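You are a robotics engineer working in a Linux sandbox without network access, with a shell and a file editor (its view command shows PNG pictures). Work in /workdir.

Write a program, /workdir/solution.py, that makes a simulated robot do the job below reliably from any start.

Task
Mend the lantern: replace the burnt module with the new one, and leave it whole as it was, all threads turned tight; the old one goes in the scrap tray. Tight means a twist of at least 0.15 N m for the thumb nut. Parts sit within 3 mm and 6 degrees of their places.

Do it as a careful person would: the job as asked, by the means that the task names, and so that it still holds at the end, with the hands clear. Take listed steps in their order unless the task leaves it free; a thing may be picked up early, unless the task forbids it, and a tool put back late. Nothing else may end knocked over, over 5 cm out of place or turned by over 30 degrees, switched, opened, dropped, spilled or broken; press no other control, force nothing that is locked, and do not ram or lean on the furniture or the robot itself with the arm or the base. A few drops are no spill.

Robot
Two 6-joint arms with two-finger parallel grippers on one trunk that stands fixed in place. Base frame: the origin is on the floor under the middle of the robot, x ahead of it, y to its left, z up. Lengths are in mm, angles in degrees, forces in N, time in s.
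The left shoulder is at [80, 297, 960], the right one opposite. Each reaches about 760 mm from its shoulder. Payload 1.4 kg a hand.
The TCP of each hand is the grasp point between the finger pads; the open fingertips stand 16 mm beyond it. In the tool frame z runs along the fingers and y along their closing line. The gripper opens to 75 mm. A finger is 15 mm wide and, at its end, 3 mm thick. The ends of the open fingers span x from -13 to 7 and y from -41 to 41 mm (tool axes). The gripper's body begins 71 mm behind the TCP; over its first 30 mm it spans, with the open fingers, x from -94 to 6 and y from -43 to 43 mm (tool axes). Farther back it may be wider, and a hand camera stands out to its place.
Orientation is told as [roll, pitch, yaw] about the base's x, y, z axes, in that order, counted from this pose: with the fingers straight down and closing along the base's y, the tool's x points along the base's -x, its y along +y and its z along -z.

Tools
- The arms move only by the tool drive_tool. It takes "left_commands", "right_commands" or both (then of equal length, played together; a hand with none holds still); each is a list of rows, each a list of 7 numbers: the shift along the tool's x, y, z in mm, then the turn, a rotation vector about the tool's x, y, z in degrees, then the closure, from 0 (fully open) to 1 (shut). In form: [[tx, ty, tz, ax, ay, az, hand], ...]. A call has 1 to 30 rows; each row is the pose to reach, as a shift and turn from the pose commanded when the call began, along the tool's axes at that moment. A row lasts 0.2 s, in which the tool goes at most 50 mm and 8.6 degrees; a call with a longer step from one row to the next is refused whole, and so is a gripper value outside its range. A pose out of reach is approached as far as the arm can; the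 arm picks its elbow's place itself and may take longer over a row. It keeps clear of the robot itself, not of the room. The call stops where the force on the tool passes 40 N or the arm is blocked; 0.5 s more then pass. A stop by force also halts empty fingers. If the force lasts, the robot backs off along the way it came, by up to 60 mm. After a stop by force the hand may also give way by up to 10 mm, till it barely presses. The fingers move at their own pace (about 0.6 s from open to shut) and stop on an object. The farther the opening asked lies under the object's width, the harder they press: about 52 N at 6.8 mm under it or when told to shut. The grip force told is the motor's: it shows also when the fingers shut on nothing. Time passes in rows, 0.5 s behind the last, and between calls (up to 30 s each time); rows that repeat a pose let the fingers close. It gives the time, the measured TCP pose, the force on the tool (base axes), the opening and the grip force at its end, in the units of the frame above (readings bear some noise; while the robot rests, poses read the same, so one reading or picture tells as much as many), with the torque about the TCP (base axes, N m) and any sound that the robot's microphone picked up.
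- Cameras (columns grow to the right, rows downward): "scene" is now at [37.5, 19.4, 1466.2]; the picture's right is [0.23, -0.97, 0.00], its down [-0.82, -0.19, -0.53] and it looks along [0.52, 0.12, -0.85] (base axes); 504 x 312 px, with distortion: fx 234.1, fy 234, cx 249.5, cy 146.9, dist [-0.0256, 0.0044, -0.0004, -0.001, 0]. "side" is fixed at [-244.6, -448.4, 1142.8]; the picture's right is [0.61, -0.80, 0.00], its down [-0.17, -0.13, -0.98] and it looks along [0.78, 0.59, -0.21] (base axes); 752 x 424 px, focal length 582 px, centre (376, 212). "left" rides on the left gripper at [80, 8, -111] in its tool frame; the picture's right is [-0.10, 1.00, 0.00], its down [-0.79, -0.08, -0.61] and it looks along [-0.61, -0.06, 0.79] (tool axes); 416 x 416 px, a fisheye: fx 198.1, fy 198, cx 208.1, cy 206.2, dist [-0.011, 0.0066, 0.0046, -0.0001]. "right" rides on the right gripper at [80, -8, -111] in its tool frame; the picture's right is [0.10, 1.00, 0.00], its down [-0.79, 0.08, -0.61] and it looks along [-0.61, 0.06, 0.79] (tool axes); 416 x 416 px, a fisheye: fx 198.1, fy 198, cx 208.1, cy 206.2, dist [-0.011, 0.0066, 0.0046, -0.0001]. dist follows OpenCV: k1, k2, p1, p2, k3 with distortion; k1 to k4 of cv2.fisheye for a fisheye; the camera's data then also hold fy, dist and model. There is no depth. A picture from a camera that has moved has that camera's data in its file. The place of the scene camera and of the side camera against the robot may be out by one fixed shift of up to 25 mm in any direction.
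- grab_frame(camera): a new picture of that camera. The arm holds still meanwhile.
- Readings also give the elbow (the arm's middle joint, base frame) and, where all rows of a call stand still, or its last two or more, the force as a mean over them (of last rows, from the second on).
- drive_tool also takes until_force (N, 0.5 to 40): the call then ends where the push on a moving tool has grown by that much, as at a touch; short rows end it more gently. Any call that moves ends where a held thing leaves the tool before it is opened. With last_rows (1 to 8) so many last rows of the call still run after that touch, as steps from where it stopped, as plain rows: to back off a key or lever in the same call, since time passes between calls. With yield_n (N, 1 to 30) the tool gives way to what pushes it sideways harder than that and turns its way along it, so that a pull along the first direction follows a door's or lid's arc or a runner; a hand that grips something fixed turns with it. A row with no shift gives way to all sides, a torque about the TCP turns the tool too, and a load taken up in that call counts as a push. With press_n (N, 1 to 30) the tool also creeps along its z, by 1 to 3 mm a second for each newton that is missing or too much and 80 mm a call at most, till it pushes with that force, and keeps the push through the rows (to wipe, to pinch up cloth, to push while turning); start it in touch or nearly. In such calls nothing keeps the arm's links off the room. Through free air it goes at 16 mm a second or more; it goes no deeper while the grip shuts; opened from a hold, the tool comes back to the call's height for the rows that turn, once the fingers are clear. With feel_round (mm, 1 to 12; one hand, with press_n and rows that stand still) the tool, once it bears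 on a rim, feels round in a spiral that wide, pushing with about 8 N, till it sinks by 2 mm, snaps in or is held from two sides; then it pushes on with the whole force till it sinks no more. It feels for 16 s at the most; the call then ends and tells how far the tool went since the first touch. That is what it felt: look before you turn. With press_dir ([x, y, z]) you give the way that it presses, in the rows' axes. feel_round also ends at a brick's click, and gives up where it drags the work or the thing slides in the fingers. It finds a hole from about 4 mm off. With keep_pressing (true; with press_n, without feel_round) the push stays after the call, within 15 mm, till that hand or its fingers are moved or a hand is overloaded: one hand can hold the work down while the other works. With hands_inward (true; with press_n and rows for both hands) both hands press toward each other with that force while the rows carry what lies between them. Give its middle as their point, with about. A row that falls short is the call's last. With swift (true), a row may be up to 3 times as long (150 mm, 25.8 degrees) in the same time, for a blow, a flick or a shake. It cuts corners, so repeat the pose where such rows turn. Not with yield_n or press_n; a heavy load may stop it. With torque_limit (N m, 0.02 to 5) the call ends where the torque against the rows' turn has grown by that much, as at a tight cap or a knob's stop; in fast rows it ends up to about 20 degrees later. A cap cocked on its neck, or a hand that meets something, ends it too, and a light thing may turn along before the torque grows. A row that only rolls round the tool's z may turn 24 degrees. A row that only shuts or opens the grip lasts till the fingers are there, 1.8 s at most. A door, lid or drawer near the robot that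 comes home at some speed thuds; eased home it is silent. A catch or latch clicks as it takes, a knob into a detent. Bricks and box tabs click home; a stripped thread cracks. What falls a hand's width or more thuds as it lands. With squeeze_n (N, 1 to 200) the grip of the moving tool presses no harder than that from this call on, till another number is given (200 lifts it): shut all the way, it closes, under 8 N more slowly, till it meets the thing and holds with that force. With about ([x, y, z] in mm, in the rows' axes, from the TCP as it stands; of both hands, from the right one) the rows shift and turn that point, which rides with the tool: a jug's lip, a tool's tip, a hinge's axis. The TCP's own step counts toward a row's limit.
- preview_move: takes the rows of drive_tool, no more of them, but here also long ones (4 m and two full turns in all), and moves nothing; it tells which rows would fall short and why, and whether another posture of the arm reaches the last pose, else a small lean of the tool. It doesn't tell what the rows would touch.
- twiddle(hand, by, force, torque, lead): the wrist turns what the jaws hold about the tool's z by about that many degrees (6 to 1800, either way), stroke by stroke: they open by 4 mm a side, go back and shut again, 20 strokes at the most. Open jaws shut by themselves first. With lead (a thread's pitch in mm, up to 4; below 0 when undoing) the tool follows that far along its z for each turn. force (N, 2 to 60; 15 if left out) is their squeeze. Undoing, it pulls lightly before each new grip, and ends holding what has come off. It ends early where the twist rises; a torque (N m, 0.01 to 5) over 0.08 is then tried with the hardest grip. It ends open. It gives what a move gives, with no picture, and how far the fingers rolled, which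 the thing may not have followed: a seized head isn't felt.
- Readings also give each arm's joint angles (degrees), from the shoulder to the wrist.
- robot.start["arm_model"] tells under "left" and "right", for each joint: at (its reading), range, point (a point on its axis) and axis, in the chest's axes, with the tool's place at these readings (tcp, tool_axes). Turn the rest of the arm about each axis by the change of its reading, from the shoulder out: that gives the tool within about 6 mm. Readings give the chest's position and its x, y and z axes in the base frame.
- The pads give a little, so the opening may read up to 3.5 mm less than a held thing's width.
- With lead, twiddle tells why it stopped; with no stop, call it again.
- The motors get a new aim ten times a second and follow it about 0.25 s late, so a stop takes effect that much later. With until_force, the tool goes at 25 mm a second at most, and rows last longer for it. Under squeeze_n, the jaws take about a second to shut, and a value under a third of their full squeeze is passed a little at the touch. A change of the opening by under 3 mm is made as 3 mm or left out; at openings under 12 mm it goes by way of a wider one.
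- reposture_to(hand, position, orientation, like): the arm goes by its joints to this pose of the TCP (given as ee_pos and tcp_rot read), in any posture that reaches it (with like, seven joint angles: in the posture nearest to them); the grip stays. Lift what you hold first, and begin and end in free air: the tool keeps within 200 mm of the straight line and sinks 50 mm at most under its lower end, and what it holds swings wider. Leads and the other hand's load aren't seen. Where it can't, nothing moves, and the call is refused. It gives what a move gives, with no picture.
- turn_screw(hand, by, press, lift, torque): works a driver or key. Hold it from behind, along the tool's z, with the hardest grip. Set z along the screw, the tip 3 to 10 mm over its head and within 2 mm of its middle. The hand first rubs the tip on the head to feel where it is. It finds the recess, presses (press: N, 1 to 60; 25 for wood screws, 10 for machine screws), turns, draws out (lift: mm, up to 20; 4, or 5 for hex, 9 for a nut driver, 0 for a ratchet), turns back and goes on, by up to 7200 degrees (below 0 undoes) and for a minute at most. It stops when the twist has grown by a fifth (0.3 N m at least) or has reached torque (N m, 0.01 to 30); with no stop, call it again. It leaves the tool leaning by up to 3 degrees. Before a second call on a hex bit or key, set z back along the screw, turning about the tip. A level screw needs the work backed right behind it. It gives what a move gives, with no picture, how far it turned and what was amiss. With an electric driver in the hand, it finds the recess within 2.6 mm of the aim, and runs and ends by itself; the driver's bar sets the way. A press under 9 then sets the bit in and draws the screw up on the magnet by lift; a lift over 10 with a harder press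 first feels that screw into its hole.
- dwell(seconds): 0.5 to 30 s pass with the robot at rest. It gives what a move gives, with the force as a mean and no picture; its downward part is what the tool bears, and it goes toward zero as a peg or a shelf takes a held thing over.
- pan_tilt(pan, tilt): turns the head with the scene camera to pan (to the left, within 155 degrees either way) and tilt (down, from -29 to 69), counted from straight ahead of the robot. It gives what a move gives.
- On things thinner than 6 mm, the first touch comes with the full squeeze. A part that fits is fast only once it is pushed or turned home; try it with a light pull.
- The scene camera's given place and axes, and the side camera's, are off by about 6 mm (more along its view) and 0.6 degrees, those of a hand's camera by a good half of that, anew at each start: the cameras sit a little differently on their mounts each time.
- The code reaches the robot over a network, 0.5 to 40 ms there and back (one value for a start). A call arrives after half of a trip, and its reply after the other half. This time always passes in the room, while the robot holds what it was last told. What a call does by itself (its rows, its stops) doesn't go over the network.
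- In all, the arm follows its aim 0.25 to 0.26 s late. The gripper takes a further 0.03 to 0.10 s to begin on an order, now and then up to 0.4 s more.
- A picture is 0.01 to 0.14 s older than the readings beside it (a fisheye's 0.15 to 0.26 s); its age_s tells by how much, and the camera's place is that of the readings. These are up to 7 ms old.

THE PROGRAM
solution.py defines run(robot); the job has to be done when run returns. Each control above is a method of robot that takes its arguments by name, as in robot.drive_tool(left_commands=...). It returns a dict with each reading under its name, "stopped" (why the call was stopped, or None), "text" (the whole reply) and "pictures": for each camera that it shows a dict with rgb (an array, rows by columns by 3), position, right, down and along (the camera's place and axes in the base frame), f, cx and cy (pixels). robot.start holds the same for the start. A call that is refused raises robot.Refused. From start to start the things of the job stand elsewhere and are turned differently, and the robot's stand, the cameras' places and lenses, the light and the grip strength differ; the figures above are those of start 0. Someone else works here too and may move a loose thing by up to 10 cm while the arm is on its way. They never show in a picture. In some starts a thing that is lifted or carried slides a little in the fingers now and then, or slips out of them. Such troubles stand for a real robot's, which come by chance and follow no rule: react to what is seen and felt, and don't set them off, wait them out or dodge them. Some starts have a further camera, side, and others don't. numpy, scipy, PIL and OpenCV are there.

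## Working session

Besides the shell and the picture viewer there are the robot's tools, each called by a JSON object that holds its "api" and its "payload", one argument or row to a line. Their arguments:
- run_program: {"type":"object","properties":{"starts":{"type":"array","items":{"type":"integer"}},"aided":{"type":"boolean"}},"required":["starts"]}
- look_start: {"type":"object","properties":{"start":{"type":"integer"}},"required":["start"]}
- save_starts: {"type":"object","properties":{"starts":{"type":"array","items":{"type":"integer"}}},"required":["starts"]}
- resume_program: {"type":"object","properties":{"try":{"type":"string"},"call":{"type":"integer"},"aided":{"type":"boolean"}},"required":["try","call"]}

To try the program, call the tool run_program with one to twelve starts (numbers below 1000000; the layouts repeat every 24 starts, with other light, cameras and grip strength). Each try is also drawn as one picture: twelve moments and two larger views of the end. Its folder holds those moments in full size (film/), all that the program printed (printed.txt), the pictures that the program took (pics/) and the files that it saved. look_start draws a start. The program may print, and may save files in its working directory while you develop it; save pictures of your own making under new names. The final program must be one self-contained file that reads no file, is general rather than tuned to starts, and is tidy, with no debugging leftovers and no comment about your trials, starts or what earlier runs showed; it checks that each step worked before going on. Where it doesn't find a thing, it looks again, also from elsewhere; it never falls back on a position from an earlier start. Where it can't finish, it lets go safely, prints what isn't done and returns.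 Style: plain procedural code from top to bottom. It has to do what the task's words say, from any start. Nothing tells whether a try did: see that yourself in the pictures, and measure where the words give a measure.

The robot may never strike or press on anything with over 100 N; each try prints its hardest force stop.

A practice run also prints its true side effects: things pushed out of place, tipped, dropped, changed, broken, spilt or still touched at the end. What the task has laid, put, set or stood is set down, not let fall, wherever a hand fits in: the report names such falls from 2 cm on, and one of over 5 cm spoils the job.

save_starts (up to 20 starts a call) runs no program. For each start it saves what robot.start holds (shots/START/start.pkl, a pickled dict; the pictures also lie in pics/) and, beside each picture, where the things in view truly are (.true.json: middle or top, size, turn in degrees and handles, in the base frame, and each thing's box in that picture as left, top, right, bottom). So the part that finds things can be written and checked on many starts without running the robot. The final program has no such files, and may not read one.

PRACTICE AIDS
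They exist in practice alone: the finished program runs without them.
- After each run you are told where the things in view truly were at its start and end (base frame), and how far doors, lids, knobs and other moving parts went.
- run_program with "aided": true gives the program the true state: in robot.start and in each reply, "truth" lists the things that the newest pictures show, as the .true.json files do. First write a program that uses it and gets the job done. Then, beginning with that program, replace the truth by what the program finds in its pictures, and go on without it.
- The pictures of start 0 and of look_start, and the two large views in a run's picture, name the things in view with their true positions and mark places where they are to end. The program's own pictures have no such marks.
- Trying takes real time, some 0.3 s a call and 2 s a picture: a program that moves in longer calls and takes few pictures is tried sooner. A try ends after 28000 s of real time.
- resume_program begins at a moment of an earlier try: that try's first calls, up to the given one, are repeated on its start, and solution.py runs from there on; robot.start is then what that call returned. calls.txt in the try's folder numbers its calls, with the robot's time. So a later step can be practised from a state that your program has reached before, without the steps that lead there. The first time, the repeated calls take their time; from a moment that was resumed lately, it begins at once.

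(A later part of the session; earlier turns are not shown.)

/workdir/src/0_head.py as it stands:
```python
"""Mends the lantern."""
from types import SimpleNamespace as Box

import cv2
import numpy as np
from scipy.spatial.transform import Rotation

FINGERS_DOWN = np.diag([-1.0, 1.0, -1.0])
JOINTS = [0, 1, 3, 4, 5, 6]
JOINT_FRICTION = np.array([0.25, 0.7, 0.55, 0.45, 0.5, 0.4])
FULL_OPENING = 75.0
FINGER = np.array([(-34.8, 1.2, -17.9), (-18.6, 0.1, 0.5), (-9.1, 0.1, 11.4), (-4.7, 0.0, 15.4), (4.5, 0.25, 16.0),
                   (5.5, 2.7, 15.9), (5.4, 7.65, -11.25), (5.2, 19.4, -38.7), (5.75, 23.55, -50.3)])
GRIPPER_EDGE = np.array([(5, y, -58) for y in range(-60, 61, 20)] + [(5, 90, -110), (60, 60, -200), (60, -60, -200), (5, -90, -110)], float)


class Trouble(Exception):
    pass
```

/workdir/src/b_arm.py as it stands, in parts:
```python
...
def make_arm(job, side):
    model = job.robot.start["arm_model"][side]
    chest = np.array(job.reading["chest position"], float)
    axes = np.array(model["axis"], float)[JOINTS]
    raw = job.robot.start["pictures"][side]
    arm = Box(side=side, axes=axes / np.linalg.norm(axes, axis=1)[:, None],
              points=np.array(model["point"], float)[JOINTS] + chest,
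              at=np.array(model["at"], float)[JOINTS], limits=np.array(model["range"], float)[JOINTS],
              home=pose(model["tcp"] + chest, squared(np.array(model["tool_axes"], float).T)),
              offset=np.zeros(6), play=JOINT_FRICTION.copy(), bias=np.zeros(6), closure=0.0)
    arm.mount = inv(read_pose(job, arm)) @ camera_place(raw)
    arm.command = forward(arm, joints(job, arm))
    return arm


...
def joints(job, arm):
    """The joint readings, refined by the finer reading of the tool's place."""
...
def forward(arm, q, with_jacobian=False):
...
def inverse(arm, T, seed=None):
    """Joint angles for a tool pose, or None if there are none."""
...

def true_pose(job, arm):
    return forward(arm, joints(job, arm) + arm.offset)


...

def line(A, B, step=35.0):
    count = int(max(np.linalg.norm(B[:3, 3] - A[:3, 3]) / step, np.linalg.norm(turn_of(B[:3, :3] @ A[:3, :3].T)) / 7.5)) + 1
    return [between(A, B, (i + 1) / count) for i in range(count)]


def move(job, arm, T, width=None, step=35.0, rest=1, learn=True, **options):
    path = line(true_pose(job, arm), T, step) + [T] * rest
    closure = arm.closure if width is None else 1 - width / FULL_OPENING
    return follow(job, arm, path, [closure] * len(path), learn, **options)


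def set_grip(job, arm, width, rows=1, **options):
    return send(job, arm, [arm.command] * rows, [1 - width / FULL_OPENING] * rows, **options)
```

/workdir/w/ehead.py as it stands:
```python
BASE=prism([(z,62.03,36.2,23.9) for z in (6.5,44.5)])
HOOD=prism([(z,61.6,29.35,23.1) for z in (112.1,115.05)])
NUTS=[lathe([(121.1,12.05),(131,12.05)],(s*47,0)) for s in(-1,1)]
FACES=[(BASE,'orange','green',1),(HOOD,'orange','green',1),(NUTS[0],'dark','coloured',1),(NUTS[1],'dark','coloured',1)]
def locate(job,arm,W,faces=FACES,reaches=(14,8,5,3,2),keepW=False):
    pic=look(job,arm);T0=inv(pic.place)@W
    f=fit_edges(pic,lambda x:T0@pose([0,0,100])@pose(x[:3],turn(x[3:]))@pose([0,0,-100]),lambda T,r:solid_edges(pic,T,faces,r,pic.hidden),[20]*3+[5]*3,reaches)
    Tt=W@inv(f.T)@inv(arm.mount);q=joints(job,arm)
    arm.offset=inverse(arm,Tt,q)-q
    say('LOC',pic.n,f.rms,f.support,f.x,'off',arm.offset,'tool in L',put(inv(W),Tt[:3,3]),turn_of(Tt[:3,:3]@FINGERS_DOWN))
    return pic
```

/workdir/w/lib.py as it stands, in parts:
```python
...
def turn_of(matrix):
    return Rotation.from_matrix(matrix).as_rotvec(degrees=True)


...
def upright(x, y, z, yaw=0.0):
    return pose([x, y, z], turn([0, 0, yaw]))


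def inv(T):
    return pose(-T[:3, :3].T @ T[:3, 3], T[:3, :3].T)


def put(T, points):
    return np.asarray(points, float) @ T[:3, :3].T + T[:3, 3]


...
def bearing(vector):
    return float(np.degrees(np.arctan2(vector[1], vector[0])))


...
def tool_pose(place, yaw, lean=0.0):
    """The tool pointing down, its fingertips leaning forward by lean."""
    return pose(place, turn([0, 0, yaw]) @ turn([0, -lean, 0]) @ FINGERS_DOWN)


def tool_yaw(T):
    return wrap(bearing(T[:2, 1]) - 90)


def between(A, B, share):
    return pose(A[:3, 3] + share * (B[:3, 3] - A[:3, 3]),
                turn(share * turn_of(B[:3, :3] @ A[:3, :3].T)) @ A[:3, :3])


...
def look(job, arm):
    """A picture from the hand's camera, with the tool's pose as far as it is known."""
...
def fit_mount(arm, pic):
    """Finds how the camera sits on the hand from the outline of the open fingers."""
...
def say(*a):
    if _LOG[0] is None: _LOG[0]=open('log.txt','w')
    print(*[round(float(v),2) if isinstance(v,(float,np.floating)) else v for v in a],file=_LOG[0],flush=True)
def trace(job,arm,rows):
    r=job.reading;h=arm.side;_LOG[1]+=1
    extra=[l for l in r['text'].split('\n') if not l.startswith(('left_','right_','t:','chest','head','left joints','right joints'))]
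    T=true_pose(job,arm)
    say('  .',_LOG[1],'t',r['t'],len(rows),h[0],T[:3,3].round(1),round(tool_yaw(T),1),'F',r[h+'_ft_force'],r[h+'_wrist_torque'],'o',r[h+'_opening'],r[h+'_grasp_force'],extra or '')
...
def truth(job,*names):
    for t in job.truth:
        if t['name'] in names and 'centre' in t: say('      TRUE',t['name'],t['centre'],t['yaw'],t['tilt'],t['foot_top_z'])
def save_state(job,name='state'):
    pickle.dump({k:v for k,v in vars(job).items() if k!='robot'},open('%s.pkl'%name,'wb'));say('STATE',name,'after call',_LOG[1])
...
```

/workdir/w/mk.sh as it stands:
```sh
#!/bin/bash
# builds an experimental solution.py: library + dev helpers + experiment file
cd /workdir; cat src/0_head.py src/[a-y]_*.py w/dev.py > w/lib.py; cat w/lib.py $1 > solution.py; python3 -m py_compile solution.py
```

{"api": "resume_program", "payload": {
  "try": "runs/006_start0",
  "call": 50,
  "aided": true
}}

```text
start 0: the program ran to its end; ended at 258 s after 111 calls; force stops 0; side effects: none; picture: runs/007_start0/film.png
truly, at the start (base frame, mm): lantern base middle [429.0, 232.0, 804.0], turned -31.0 degrees; new module middle [556.0, 151.0, 760.0], turned 125.0 degrees; cone reflector middle [429.0, 232.0, 811.0], turned -31.0 degrees; lantern globe middle [429.0, 232.0, 818.0], turned -31.0 degrees; lantern hood middle [429.0, 232.0, 860.0], turned -31.0 degrees; thumb nut middle [389.0, 256.0, 863.0], turned -31.0 degrees; thumb nut middle [469.0, 207.0, 863.0], turned -31.0 degrees; burnt module middle [429.0, 232.0, 812.0], turned -31.0 degrees; scrap tray top [544.0, 12.0, 744.0], turned -176.0 degrees; scrap tray middle [544.0, 12.0, 753.0], turned -176.0 degrees
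truly, at the end (base frame, mm): lantern base middle [423.0, 236.0, 804.0], turned -28.0 degrees; new module middle [556.0, 151.0, 760.0], turned 125.0 degrees; cone reflector middle [423.0, 235.0, 811.0], turned -28.0 degrees; lantern globe middle [422.0, 236.0, 818.0], turned -27.0 degrees; lantern hood middle [422.0, 235.0, 860.0], turned -27.0 degrees; thumb nut middle [381.0, 258.0, 869.0], turned -18.0 degrees; thumb nut middle [464.0, 214.0, 863.0], turned -28.0 degrees; burnt module middle [423.0, 235.0, 812.0], turned -28.0 degrees; scrap tray top [544.0, 12.0, 744.0], turned -176.0 degrees; scrap tray middle [544.0, 12.0, 753.0], turned -176.0 degrees; round lens middle [435.0, 620.0, 745.0], turned -90.0 degrees; wide reflector middle [525.0, 610.0, 751.0], turned -90.0 degrees; leaflet middle [779.0, 130.0, 873.0], turned -105.0 degrees; torch bezel middle [615.0, 590.0, 750.0], turned -90.0 degrees
```

```bash
cd /workdir; grep -E "TRUE thumb nut .3|^[0-9]| 2 l .* o 2" runs/007_start0/log.txt | cut -c1-150 | head -60; tail -1 runs/007_start0/log.txt
```

```text
  . 57 t 77.7 2 l [382.3 255.9 878.4] 89.8 F [-3.7, 0.6, -0.4] [-0.02, -0.29, -0.04] o 21.3 25.3 
      TRUE thumb nut [383.0, 251.0, 867.0] 157.0 1 [859.0, 874.0]
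  . 59 t 78.7 2 l [384.9 256.8 876.4] 90.4 F [4.8, 1.8, -0.2] [-0.16, 0.22, -0.09] o 21.3 25.3 
      TRUE thumb nut [382.0, 251.0, 866.0] 161.0 0 [858.0, 873.0]
  . 66 t 93.5 2 l [382.2 255.2 878.3] 90.0 F [-0.6, 0.8, -4.4] [-0.16, -0.12, -0.1] o 21.8 24.8 
      TRUE thumb nut [384.0, 252.0, 867.0] -22.0 1 [860.0, 875.0]
  . 68 t 94.4 2 l [385.6 255.1 875.3] 89.9 F [3.1, 0.2, -3.5] [-0.2, 0.04, -0.02] o 21.8 25.0 
      TRUE thumb nut [383.0, 253.0, 866.0] -19.0 0 [859.0, 874.0]
  . 75 t 109.2 2 l [381.4 256.2 879.2] 89.6 F [-3.4, 0.3, -2.1] [0.0, -0.21, -0.06] o 21.4 24.5 
      TRUE thumb nut [382.0, 251.0, 868.0] 158.0 1 [860.0, 876.0]
  . 77 t 110.2 2 l [384.6 257.2 876.8] 90.2 F [4.4, 1.6, -1.3] [-0.13, 0.19, -0.08] o 21.4 24.1 
      TRUE thumb nut [381.0, 251.0, 867.0] 161.0 0 [859.0, 874.0]
  . 84 t 125.0 2 l [382.  255.3 879.9] 89.5 F [-3.0, 0.0, -3.6] [-0.11, -0.02, -0.04] o 21.6 29.3 
      TRUE thumb nut [383.0, 251.0, 869.0] -22.0 1 [861.0, 877.0]
  . 86 t 126.0 2 l [383.9 255.6 875.7] 89.5 F [3.6, 1.1, -2.4] [-0.23, -0.05, -0.05] o 21.6 29.6 
      TRUE thumb nut [381.0, 252.0, 867.0] -19.0 0 [860.0, 875.0]
  . 93 t 140.6 2 l [380.2 255.2 880.1] 89.4 F [-5.1, 0.0, -1.5] [-0.12, -0.19, -0.06] o 21.6 29.4 
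      TRUE thumb nut [381.0, 251.0, 869.0] 158.0 1 [862.0, 877.0]
  . 95 t 141.5 2 l [384.3 255.3 877.3] 89.9 F [3.3, 1.0, -1.2] [-0.05, 0.08, -0.07] o 21.6 29.1 
      TRUE thumb nut [379.0, 251.0, 868.0] 163.0 0 [860.0, 875.0]
  . 102 t 156.3 2 l [380.7 254.7 880.7] 89.5 F [-5.0, 0.7, -0.5] [-0.11, -0.19, -0.04] o 21.6 29.7 
      TRUE thumb nut [381.0, 252.0, 870.0] -22.0 1 [862.0, 877.0]
  . 104 t 157.3 2 l [384.5 254.6 878.3] 89.9 F [2.3, -1.1, -0.8] [-0.07, 0.06, -0.07] o 21.6 29.6 
      TRUE thumb nut [380.0, 253.0, 868.0] -18.0 0 [861.0, 876.0]
  . 111 t 171.9 2 l [380.6 255.1 882.5] 89.1 F [-4.8, 0.6, -0.7] [-0.14, -0.18, -0.08] o 21.4 28.7 
      TRUE thumb nut [381.0, 251.0, 871.0] 158.0 1 [863.0, 879.0]
  . 113 t 172.9 2 l [383.5 255.3 878.9] 89.6 F [2.8, 1.8, -0.1] [-0.15, -0.27, -0.04] o 21.4 28.3 
      TRUE thumb nut [378.0, 250.0, 869.0] 163.0 0 [861.0, 876.0]
  . 120 t 187.5 2 l [378.4 255.6 881.4] 89.7 F [-4.5, -0.3, -1.4] [0.02, -0.08, 0.02] o 21.6 29.2 
      TRUE thumb nut [379.0, 252.0, 870.0] -22.0 2 [863.0, 878.0]
  . 122 t 188.5 2 l [385.9 254.7 880.9] 89.9 F [5.0, 1.2, -0.9] [-0.08, 0.1, -0.06] o 21.6 29.1 
      TRUE thumb nut [378.0, 252.0, 869.0] -17.0 0 [862.0, 877.0]
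  . 129 t 203.2 2 l [379.4 256.3 882.8] 89.6 F [-1.4, 0.3, -2.1] [0.03, -0.06, -0.03] o 21.6 25.2 
      TRUE thumb nut [380.0, 253.0, 872.0] 157.0 2 [864.0, 880.0]
  . 131 t 204.2 2 l [386.2 256.4 883.3] 89.9 F [2.8, -0.2, 0.3] [0.02, 0.07, -0.07] o 21.6 25.9 
      TRUE thumb nut [379.0, 253.0, 869.0] 160.0 0 [862.0, 877.0]
  . 138 t 219.0 2 l [379.7 258.6 881.8] 89.9 F [-5.2, 1.4, -0.4] [0.03, -0.05, -0.02] o 21.6 25.7 
      TRUE thumb nut [380.0, 255.0, 870.0] -22.0 3 [862.0, 878.0]
  . 140 t 220.1 2 l [385.9 257.2 882. ] 90.3 F [2.9, 0.0, -0.4] [0.06, 0.04, -0.1] o 21.6 25.6 
      TRUE thumb nut [380.0, 255.0, 869.0] -20.0 0 [862.0, 877.0]
  . 147 t 235.2 2 l [380.6 260.3 883.3] 89.8 F [-2.1, 1.5, -1.6] [0.04, -0.03, -0.04] o 21.4 25.5 
      TRUE thumb nut [381.0, 256.0, 871.0] 157.0 3 [863.0, 879.0]
  . 149 t 236.1 2 l [386.4 257.9 883.2] 90.1 F [2.8, 0.5, 0.3] [0.08, 0.05, -0.02] o 21.4 25.2 
      TRUE thumb nut [381.0, 257.0, 869.0] 159.0 0 [862.0, 877.0]
  . 156 t 250.9 2 l [380.9 262.4 883.7] 90.0 F [-1.7, 2.2, -1.4] [0.04, -0.03, -0.02] o 21.3 24.9 
      TRUE thumb nut [381.0, 257.0, 871.0] -22.0 3 [862.0, 879.0]
  . 158 t 251.9 2 l [386.5 259.3 884.8] 89.8 F [1.2, -0.3, -0.1] [0.1, 0.07, -0.01] o 21.3 24.6 
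      TRUE thumb nut [381.0, 258.0, 869.0] -18.0 0 [862.0, 877.0]
264.46
264.46
```

```bash
cd /workdir; python3 - <<'E'
s=open('src/b_arm.py').read()
a=s.index('def true_pose');b=s.index('def line(')
s=s[:a]+'''def slack(arm, q, sense):
    """What the gears' play adds to the joint readings: some links trail their motors, and the wrist tips over."""
    play = -sense * GEAR_PLAY
    play[4] = WRIST_TIPPING * (0.7 * np.tanh(q[5] / 15) + 0.3 * np.sin(np.radians(q[5])))
    return play


def true_joints(job, arm):
    q = joints(job, arm)
    return q + arm.offset + slack(arm, q, arm.sense)


def true_pose(job, arm):
    return forward(arm, true_joints(job, arm))


def send(job, arm, poses, closures, **options):
    """Drives through commanded poses; returns False if the robot cut the move short."""
    steps, last, limit = [], arm.command, 3 if options.get("swift") else 1
    for T, closure in zip(poses, closures):
        gap = inv(last) @ T
        count = int(max(np.linalg.norm(gap[:3, 3]) / 49, np.linalg.norm(turn_of(gap[:3, :3])) / 8.5) / limit) + 1
        steps += [(between(last, T, (i + 1) / count), closure) for i in range(count)]
        last = T
    for first in range(0, len(steps), 30):
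        chunk, origin = steps[first:first + 30], inv(arm.command)
        rows = [[*(origin @ T)[:3, 3].tolist(), *turn_of((origin @ T)[:3, :3]).tolist(), float(closure)]
                for T, closure in chunk]
        job.reading = job.robot.drive_tool(**{arm.side + "_commands": rows}, **options)
        arm.command, arm.closure = chunk[-1]
        trace(job, arm, rows)
        if job.reading["stopped"] or "short by" in job.reading["text"]:
            arm.command = forward(arm, joints(job, arm))
            return False
    return True


def follow(job, arm, path, closures=None, learn=False, **options):
    """Moves the true tool along a path, leading each joint by what its friction holds back."""
    last = true_joints(job, arm)
    lead, sense, poses = np.zeros(6), arm.sense, []
    for T in path:
        q = inverse(arm, T, last)
        if q is None:
            raise Trouble("a pose is out of the arm's reach")
        moves = np.abs(q - last) > 0.04
        lead, sense = np.where(moves, np.sign(q - last), lead), np.where(moves, np.sign(q - last), sense)
        last = np.where(moves, q, last)
        q = q - arm.offset - slack(arm, q, sense)
        poses.append(forward(arm, np.clip(q + arm.bias + lead * arm.friction, *(arm.limits.T + [[0.3], [-0.3]]))))
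    arm.sense = sense
    whole = send(job, arm, poses, [arm.closure] * len(path) if closures is None else closures, **options)
    arm.miss = q - joints(job, arm)
    if learn and whole:
        miss = np.clip(arm.miss, -0.6, 0.6) * np.abs(lead)
        arm.bias += 0.2 * miss
        arm.friction = np.clip(arm.friction + 0.15 * miss * lead, 0.3 * JOINT_FRICTION, 2 * JOINT_FRICTION)
    return whole


'''+s[b:]
s=s.replace('play=JOINT_FRICTION.copy()','friction=JOINT_FRICTION.copy(), sense=np.zeros(6)')
open('src/b_arm.py','w').write(s)
s=open('src/0_head.py').read()
s=s.replace("JOINT_FRICTION = np.array([0.25, 0.7, 0.55, 0.45, 0.5, 0.4])","JOINT_FRICTION = np.array([0.2, 0.7, 0.48, 0.38, 0.45, 0.4])\nGEAR_PLAY = np.array([0.2, 0, 0, 0, 0, 0.7])\nWRIST_TIPPING = -0.5")
open('src/0_head.py','w').write(s)
s=open('w/ehead.py').read()
s=s.replace("q=joints(job,arm)\n    arm.offset=inverse(arm,Tt,q)-q","q=true_joints(job,arm)\n    arm.offset=arm.offset+inverse(arm,Tt,q)-q")
open('w/ehead.py','w').write(s)
E
cat w/ehead.py - > w/e3.py <<'E'
def down(job,arm,p,yaw,**k):
    move(job,arm,tool_pose(p,yaw),**k)
def park(job,arm,W,faces,spot,z,yaw,width):
    down(job,arm,[*true_pose(job,arm)[:2,3],935],tool_yaw(true_pose(job,arm)),step=15);look(job,arm)
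    down(job,arm,[*spot,935],yaw);look(job,arm)
    down(job,arm,[*spot,z+15],yaw);locate(job,arm,W,faces)
    down(job,arm,[*spot,z-2],yaw,step=6,learn=False);locate(job,arm,W,faces)
    set_grip(job,arm,width);look(job,arm);truth(job,*ALL)
    down(job,arm,[*spot,z+40],yaw,step=15);look(job,arm)
    down(job,arm,[*spot,935],yaw)
ALL=('thumb nut','lantern base','lantern hood','lantern globe','cone reflector','burnt module')
def run(robot):
    job=Box(robot=robot,reading=robot.start);arm=job.arm=make_arm(job,'left');t0=time.time()
    tr=[t for t in robot.start['truth'] if t['name']=='lantern base'][0]
    W=job.W=upright(*tr['centre'][:2],740,tr['yaw'])
    down(job,arm,[350,340,930],0)
    f=fit_mount(arm,look(job,arm));say(f.x,f.rms,f.support);arm.mount=inv(f.T)
    down(job,arm,put(W,[0,0,175]),0);locate(job,arm,W)
    for s,spot in((-1,(400,370)),(1,(440,380))):
        N=put(W,[47*s,0,0]);mid=bearing(N[:2]-[60,300]);a,b=mid-105,mid+105
        down(job,arm,N+[0,0,160],0,width=34);locate(job,arm,W)
        down(job,arm,N+[0,0,155],a,width=34);locate(job,arm,W)
        z=135.
        down(job,arm,N+[0,0,z],a,step=8);locate(job,arm,W);oa=arm.offset.copy()
        for k in range(12):
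            dz=210/360 if k<11 else 0
            follow(job,arm,[tool_pose(N+[0,0,z],a)]*3+[tool_pose(N+[0,0,z+dz*i/13],a+210*i/13) for i in range(1,14)]+[tool_pose(N+[0,0,z+dz],b)],[1-18/75]*17,swift=True);z+=dz
            if k==11: break
            if k%3==0: locate(job,arm,W,FACES[:2]);truth(job,'thumb nut','lantern base');arm.offset=oa.copy()
            follow(job,arm,[tool_pose(N+[0,0,z],b)]*2+[tool_pose(N+[0,0,z],b-210*i/10) for i in range(1,11)]+[tool_pose(N+[0,0,z],a)],[1-34/75]*13,swift=True)
            if k%3==0: locate(job,arm,W,FACES[:2]);oa=arm.offset.copy()
        locate(job,arm,W,FACES[:2]);truth(job,'thumb nut','lantern base')
        down(job,arm,N+[0,0,z+15],b,step=3,learn=False);locate(job,arm,W,FACES[:2]);truth(job,'thumb nut','lantern base')
        park(job,arm,W,FACES[:2],spot,759,0,40)
        save_state(job,'n%d'%s)
    say(time.time()-t0)
E
w/mk.sh w/e3.py
```

```text
(no output)
```

{"api": "run_program", "payload": {
  "starts": [0],
  "aided": true
}}

```text
start 0: the program ran to its end; ended at 213 s after 110 calls; force stops 0; side effects: none; picture: runs/008_start0/film.png
truly, at the start (base frame, mm): lantern base middle [429.0, 232.0, 804.0], turned -31.0 degrees; new module middle [556.0, 151.0, 760.0], turned 125.0 degrees; cone reflector middle [429.0, 232.0, 811.0], turned -31.0 degrees; lantern globe middle [429.0, 232.0, 818.0], turned -31.0 degrees; lantern hood middle [429.0, 232.0, 860.0], turned -31.0 degrees; thumb nut middle [389.0, 256.0, 863.0], turned -31.0 degrees; thumb nut middle [469.0, 207.0, 863.0], turned -31.0 degrees; burnt module middle [429.0, 232.0, 812.0], turned -31.0 degrees; scrap tray top [544.0, 12.0, 744.0], turned -176.0 degrees; scrap tray middle [544.0, 12.0, 753.0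], turned -176.0 degrees
truly, at the end (base frame, mm): lantern base middle [351.0, 284.0, 804.0], turned 146.0 degrees; new module middle [556.0, 151.0, 760.0], turned 125.0 degrees; cone reflector middle [350.0, 285.0, 811.0], turned 144.0 degrees; lantern globe middle [351.0, 284.0, 818.0], turned 146.0 degrees; lantern hood middle [351.0, 284.0, 860.0], turned 146.0 degrees; thumb nut middle [310.0, 542.0, 747.0], turned -123.0 degrees; thumb nut middle [312.0, 311.0, 863.0], turned 146.0 degrees; burnt module middle [351.0, 285.0, 812.0], turned 145.0 degrees; scrap tray top [544.0, 12.0, 744.0], turned -176.0 degrees; wide reflector middle [525.0, 610.0, 751.0], turned -90.0 degrees; round lens middle [435.0, 620.0, 745.0], turned -90.0 degrees; torch bezel middle [615.0, 590.0, 750.0], turned -90.0 degrees; scrap tray middle [544.0, 12.0, 753.0], turned -176.0 degrees; torch head middle [595.0, 690.0, 761.0], turned -90.0 degrees; leaflet middle [779.0, 130.0, 873.0], turned -105.0 degrees
```

```bash
cd /workdir; sed -n '8,62p' runs/008_start0/log.txt | grep -v "TRUE thumb nut .46"| cut -c1-170; tail -1 runs/008_start0/log.txt
```

```text
LOC 8 0.19 174.61 [-2.27  2.45  0.14  0.13  1.07  0.19] off [ 1.21 -0.36  0.27 -0.43  1.9  -1.68] tool in L [-46.95  -3.18 153.13] [   0.11   -1.19 -112.68]
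  . 9 t 9.4 4 l [387.5 256.5 874.5] -112.5 F [0.0, -0.3, 2.0] [-0.03, 0.1, 0.04] o 34.2 0.0 
LOC 10 0.24 168.98 [-0.23  0.08 -0.9   0.09 -0.05  0.04] off [ 1.19 -0.34  0.   -0.11  1.83 -1.75] tool in L [-47.9   -0.32 135.43] [  -0.47    0.03 -112.56]
  . 11 t 13.4 17 l [389.2 254.9 876.2] 97.0 F [3.2, -1.0, -0.1] [0.03, -0.09, -0.03] o 22.6 29.9 
LOC 12 0.22 111.88 [ 1.11 -1.51  0.66  0.73 -0.39 -1.38] off [ 0.79  0.03 -0.33  0.56  1.41 -0.77] tool in L [-46.78  -0.01 135.81] [-0.06  0.81 98.37]
      TRUE lantern base [429.0, 232.0, 804.0] -31.0 0 [740.0, 868.0]
      TRUE thumb nut [389.0, 256.0, 864.0] 177.0 0 [856.0, 871.0]
  . 13 t 16.6 13 l [390.  258.  876.4] -112.4 F [2.2, 0.4, -0.4] [0.02, 0.03, 0.01] o 33.4 0.0 
LOC 14 0.22 115.74 [ 0.02 -0.14  0.31  0.05  0.16  0.19] off [ 1.07 -0.46  0.25 -0.39  1.74 -2.05] tool in L [-46.97   2.53 136.  ] [   0.81    0.24 -112.6 ]
  . 15 t 20.5 17 l [389.  253.3 876.8] 97.2 F [3.9, -0.9, -0.1] [-0.02, 0.05, -0.07] o 21.8 25.7 
  . 16 t 23.7 13 l [389.6 258.2 876.6] -112.6 F [2.5, -0.7, -0.8] [0.06, 0.01, 0.04] o 33.8 0.1 
  . 17 t 27.6 17 l [388.7 252.6 877.5] 97.4 F [3.0, -1.4, 0.7] [0.09, -0.1, -0.04] o 22.7 30.5 
  . 18 t 30.7 13 l [389.5 258.1 877.7] -112.4 F [2.8, -1.0, -0.3] [0.03, 0.04, 0.03] o 33.8 0.1 
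  . 19 t 34.7 17 l [388.6 252.7 878.1] 96.8 F [2.3, -0.3, 0.0] [0.08, -0.21, 0.02] o 22.7 30.1 
LOC 20 0.22 112.63 [ 0.6  -2.17  0.75  0.63 -0.68 -0.94] off [ 0.7   0.34 -0.73  0.69  1.54 -1.48] tool in L [-45.4   -1.26 137.95] [ 0.09  1.67 97.7 ]
      TRUE lantern base [428.0, 232.0, 804.0] -31.0 0 [740.0, 868.0]
      TRUE thumb nut [388.0, 256.0, 866.0] 90.0 0 [858.0, 873.0]
  . 21 t 37.8 13 l [389.5 258.5 877.9] -112.7 F [2.9, -0.5, 0.1] [0.08, 0.06, -0.01] o 33.8 0.1 
LOC 22 0.22 113.36 [-0.35 -0.23 -0.04 -0.03 -0.04  0.85] off [ 0.94 -0.45  0.23 -0.36  1.78 -3.02] tool in L [-47.06   3.25 137.99] [   0.78    0.7  -113.55]
  . 23 t 41.8 17 l [387.  253.1 878.7] 97.1 F [3.1, -0.4, 0.3] [0.09, 0.04, -0.05] o 21.8 25.9 
  . 24 t 44.9 13 l [389.4 257.4 878.4] -112.4 F [3.0, 0.4, -0.7] [0.0, 0.04, 0.0] o 33.8 0.1 
  . 25 t 48.9 17 l [386.4 254.2 878.8] 97.3 F [2.0, 0.1, 0.5] [0.12, -0.03, -0.03] o 22.6 30.6 
  . 26 t 52.0 13 l [389.5 257.7 878.5] -112.6 F [3.7, 0.0, 0.0] [0.02, 0.02, 0.05] o 33.6 0.0 
  . 27 t 55.9 17 l [385.9 253.5 878.9] 97.2 F [3.3, -0.5, 1.0] [0.01, 0.04, -0.06] o 22.9 30.8 
LOC 28 0.21 108.77 [-1.7  -2.05  0.66  0.6  -0.63  0.55] off [ 0.6   1.05 -1.66  0.9   1.6  -3.92] tool in L [-45.89  -0.82 138.78] [ 0.38  1.69 96.6 ]
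      TRUE lantern base [427.0, 233.0, 804.0] -28.0 0 [740.0, 868.0]
      TRUE thumb nut [386.0, 255.0, 867.0] 5.0 0 [860.0, 875.0]
  . 29 t 59.1 13 l [389.7 257.3 880. ] -112.4 F [0.9, 0.2, -0.1] [0.04, -0.01, 0.07] o 33.9 0.0 
LOC 30 0.23 113.37 [-1.52  0.87  0.44  0.26  0.18  1.83] off [ 0.69 -0.48  0.37 -0.58  1.47 -5.11] tool in L [-45.29   2.15 139.4 ] [   0.58    0.21 -114.19]
  . 31 t 63.1 17 l [383.7 253.5 879.9] 97.0 F [0.5, 0.1, 1.3] [-0.03, -0.25, -0.05] o 21.8 25.7 
  . 32 t 66.2 13 l [389.5 257.9 880.4] -112.7 F [0.0, -0.2, -0.7] [-0.01, -0.06, -0.02] o 33.8 0.1 
  . 33 t 70.2 17 l [383.7 252.7 881.2] 96.7 F [1.9, -0.2, 1.4] [0.1, 0.05, -0.04] o 22.6 30.1 
  . 34 t 73.3 13 l [389.4 257.9 881.4] -112.6 F [2.0, -0.3, 0.0] [-0.01, 0.01, -0.01] o 33.6 0.0 
  . 35 t 77.2 17 l [383.3 253.1 882. ] 96.8 F [1.3, -0.7, 1.4] [0.09, -0.31, 0.03] o 23.0 31.8 
LOC 36 0.23 109.09 [-4.13 -3.43  0.91  0.34 -0.94  0.54] off [ 0.61  1.7  -2.49  1.07  1.68 -5.73] tool in L [-45.25  -1.31 141.9 ] [ 1.06  2.01 96.28]
      TRUE lantern base [426.0, 234.0, 804.0] -27.0 0 [740.0, 868.0]
      TRUE thumb nut [384.0, 255.0, 869.0] -82.0 0 [862.0, 877.0]
  . 37 t 80.4 13 l [389.8 258.4 881.9] -112.5 F [0.3, -0.1, -0.4] [0.02, 0.0, 0.05] o 33.9 0.1 
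LOC 38 0.22 105.92 [-1.88  0.28 -0.27 -0.32 -0.11  2.24] off [ 0.71 -0.38  0.21 -0.55  1.8  -7.34] tool in L [-45.12   3.65 142.27] [   1.23    0.79 -114.73]
  . 39 t 84.4 17 l [381.8 252.3 882.6] 96.8 F [2.6, -1.1, 1.6] [0.02, 0.03, -0.02] o 21.8 29.7 
  . 40 t 87.5 13 l [389.9 258.  882.4] -112.8 F [2.7, -0.6, -0.3] [0.03, 0.04, 0.07] o 33.8 0.0 
  . 41 t 91.4 17 l [388.9 262.  881.8] 96.5 F [1.3, 0.9, 0.7] [0.14, 0.0, -0.28] o 21.4 25.7 
LOC 42 0.24 26.97 [-24.31 -21.3   19.08   1.19   1.39  -5.98] off [-0.84  5.75 -2.71 -4.26  0.11 -2.89] tool in L [-28.72  23.98 121.57] [ -1.04  -0.49 102.45]
      TRUE lantern base [352.0, 287.0, 804.0] 149.0 0 [740.0, 868.0]
      TRUE thumb nut [392.0, 263.0, 869.0] -101.0 0 [862.0, 877.0]
      TRUE thumb nut [312.0, 312.0, 863.0] 149.0 0 [856.0, 871.0]
  . 43 t 95.4 17 l [388.3 258.2 895.6] 97.5 F [1.9, 1.5, -0.5] [-0.02, -0.05, 0.01] o 21.4 24.7 
LOC 44 0.32 34.57 [-11.58 -16.53  32.72   2.38   6.66  -0.38] off [ -5.32   9.42   3.37 -18.1   -5.69  -6.77] tool in L [-39.32  18.63 117.7 ] [-7.72  0.97 97.75]
      TRUE lantern base [351.0, 284.0, 804.0] 146.0 0 [740.0, 868.0]
      TRUE thumb nut [360.0, 253.0, 901.0] -107.0 1 [893.0, 909.0]
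      TRUE thumb nut [312.0, 311.0, 863.0] 146.0 0 [856.0, 871.0]
215.88
```

View /workdir/runs/008_start0/film.png

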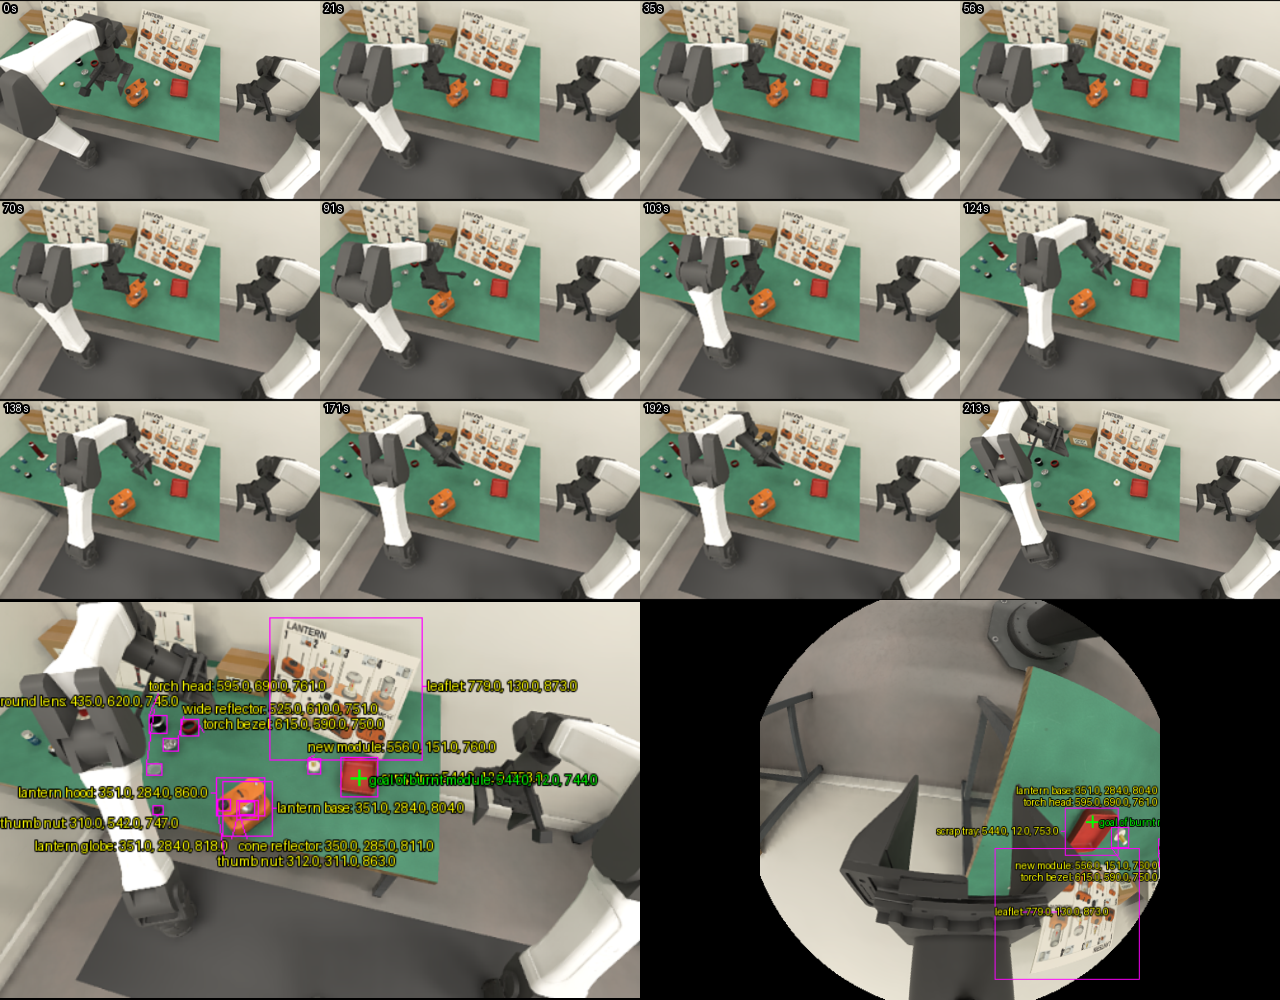

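```bash
cd /workdir; ls; ls src w runs; wc -l src/* w/*.py
```

```text
__pycache__
pics
runs
shots
solution.py
src
start0
w
runs:
003_start0
004_start0
005_start0
005_start18
006_start0
007_start0
008_start0

src:
0_head.py
a_geo.py
b_arm.py
c_cam.py

w:
__pycache__
a.png
b.png
cal1.pkl
cal1.py
cal2.py
cal3.py
cal4.py
dev.py
dump.py
e1.py
e2.py
e3.py
ehead.py
ex.py
kin0.py
lib.py
mk.sh
mont.py
p48.png
p56.png
p58.png
p60.png
p65.png
p75.png
summ.py
vis0.py
   22 src/0_head.py
   84 src/a_geo.py
  141 src/b_arm.py
  177 src/c_cam.py
   72 w/cal1.py
   21 w/cal2.py
   54 w/cal3.py
   17 w/cal4.py
   23 w/dev.py
    7 w/dump.py
   33 w/e1.py
   26 w/e2.py
   47 w/e3.py
   11 w/ehead.py
   55 w/ex.py
   24 w/kin0.py
  447 w/lib.py
   16 w/mont.py
   12 w/summ.py
   78 w/vis0.py
 1367 total
```

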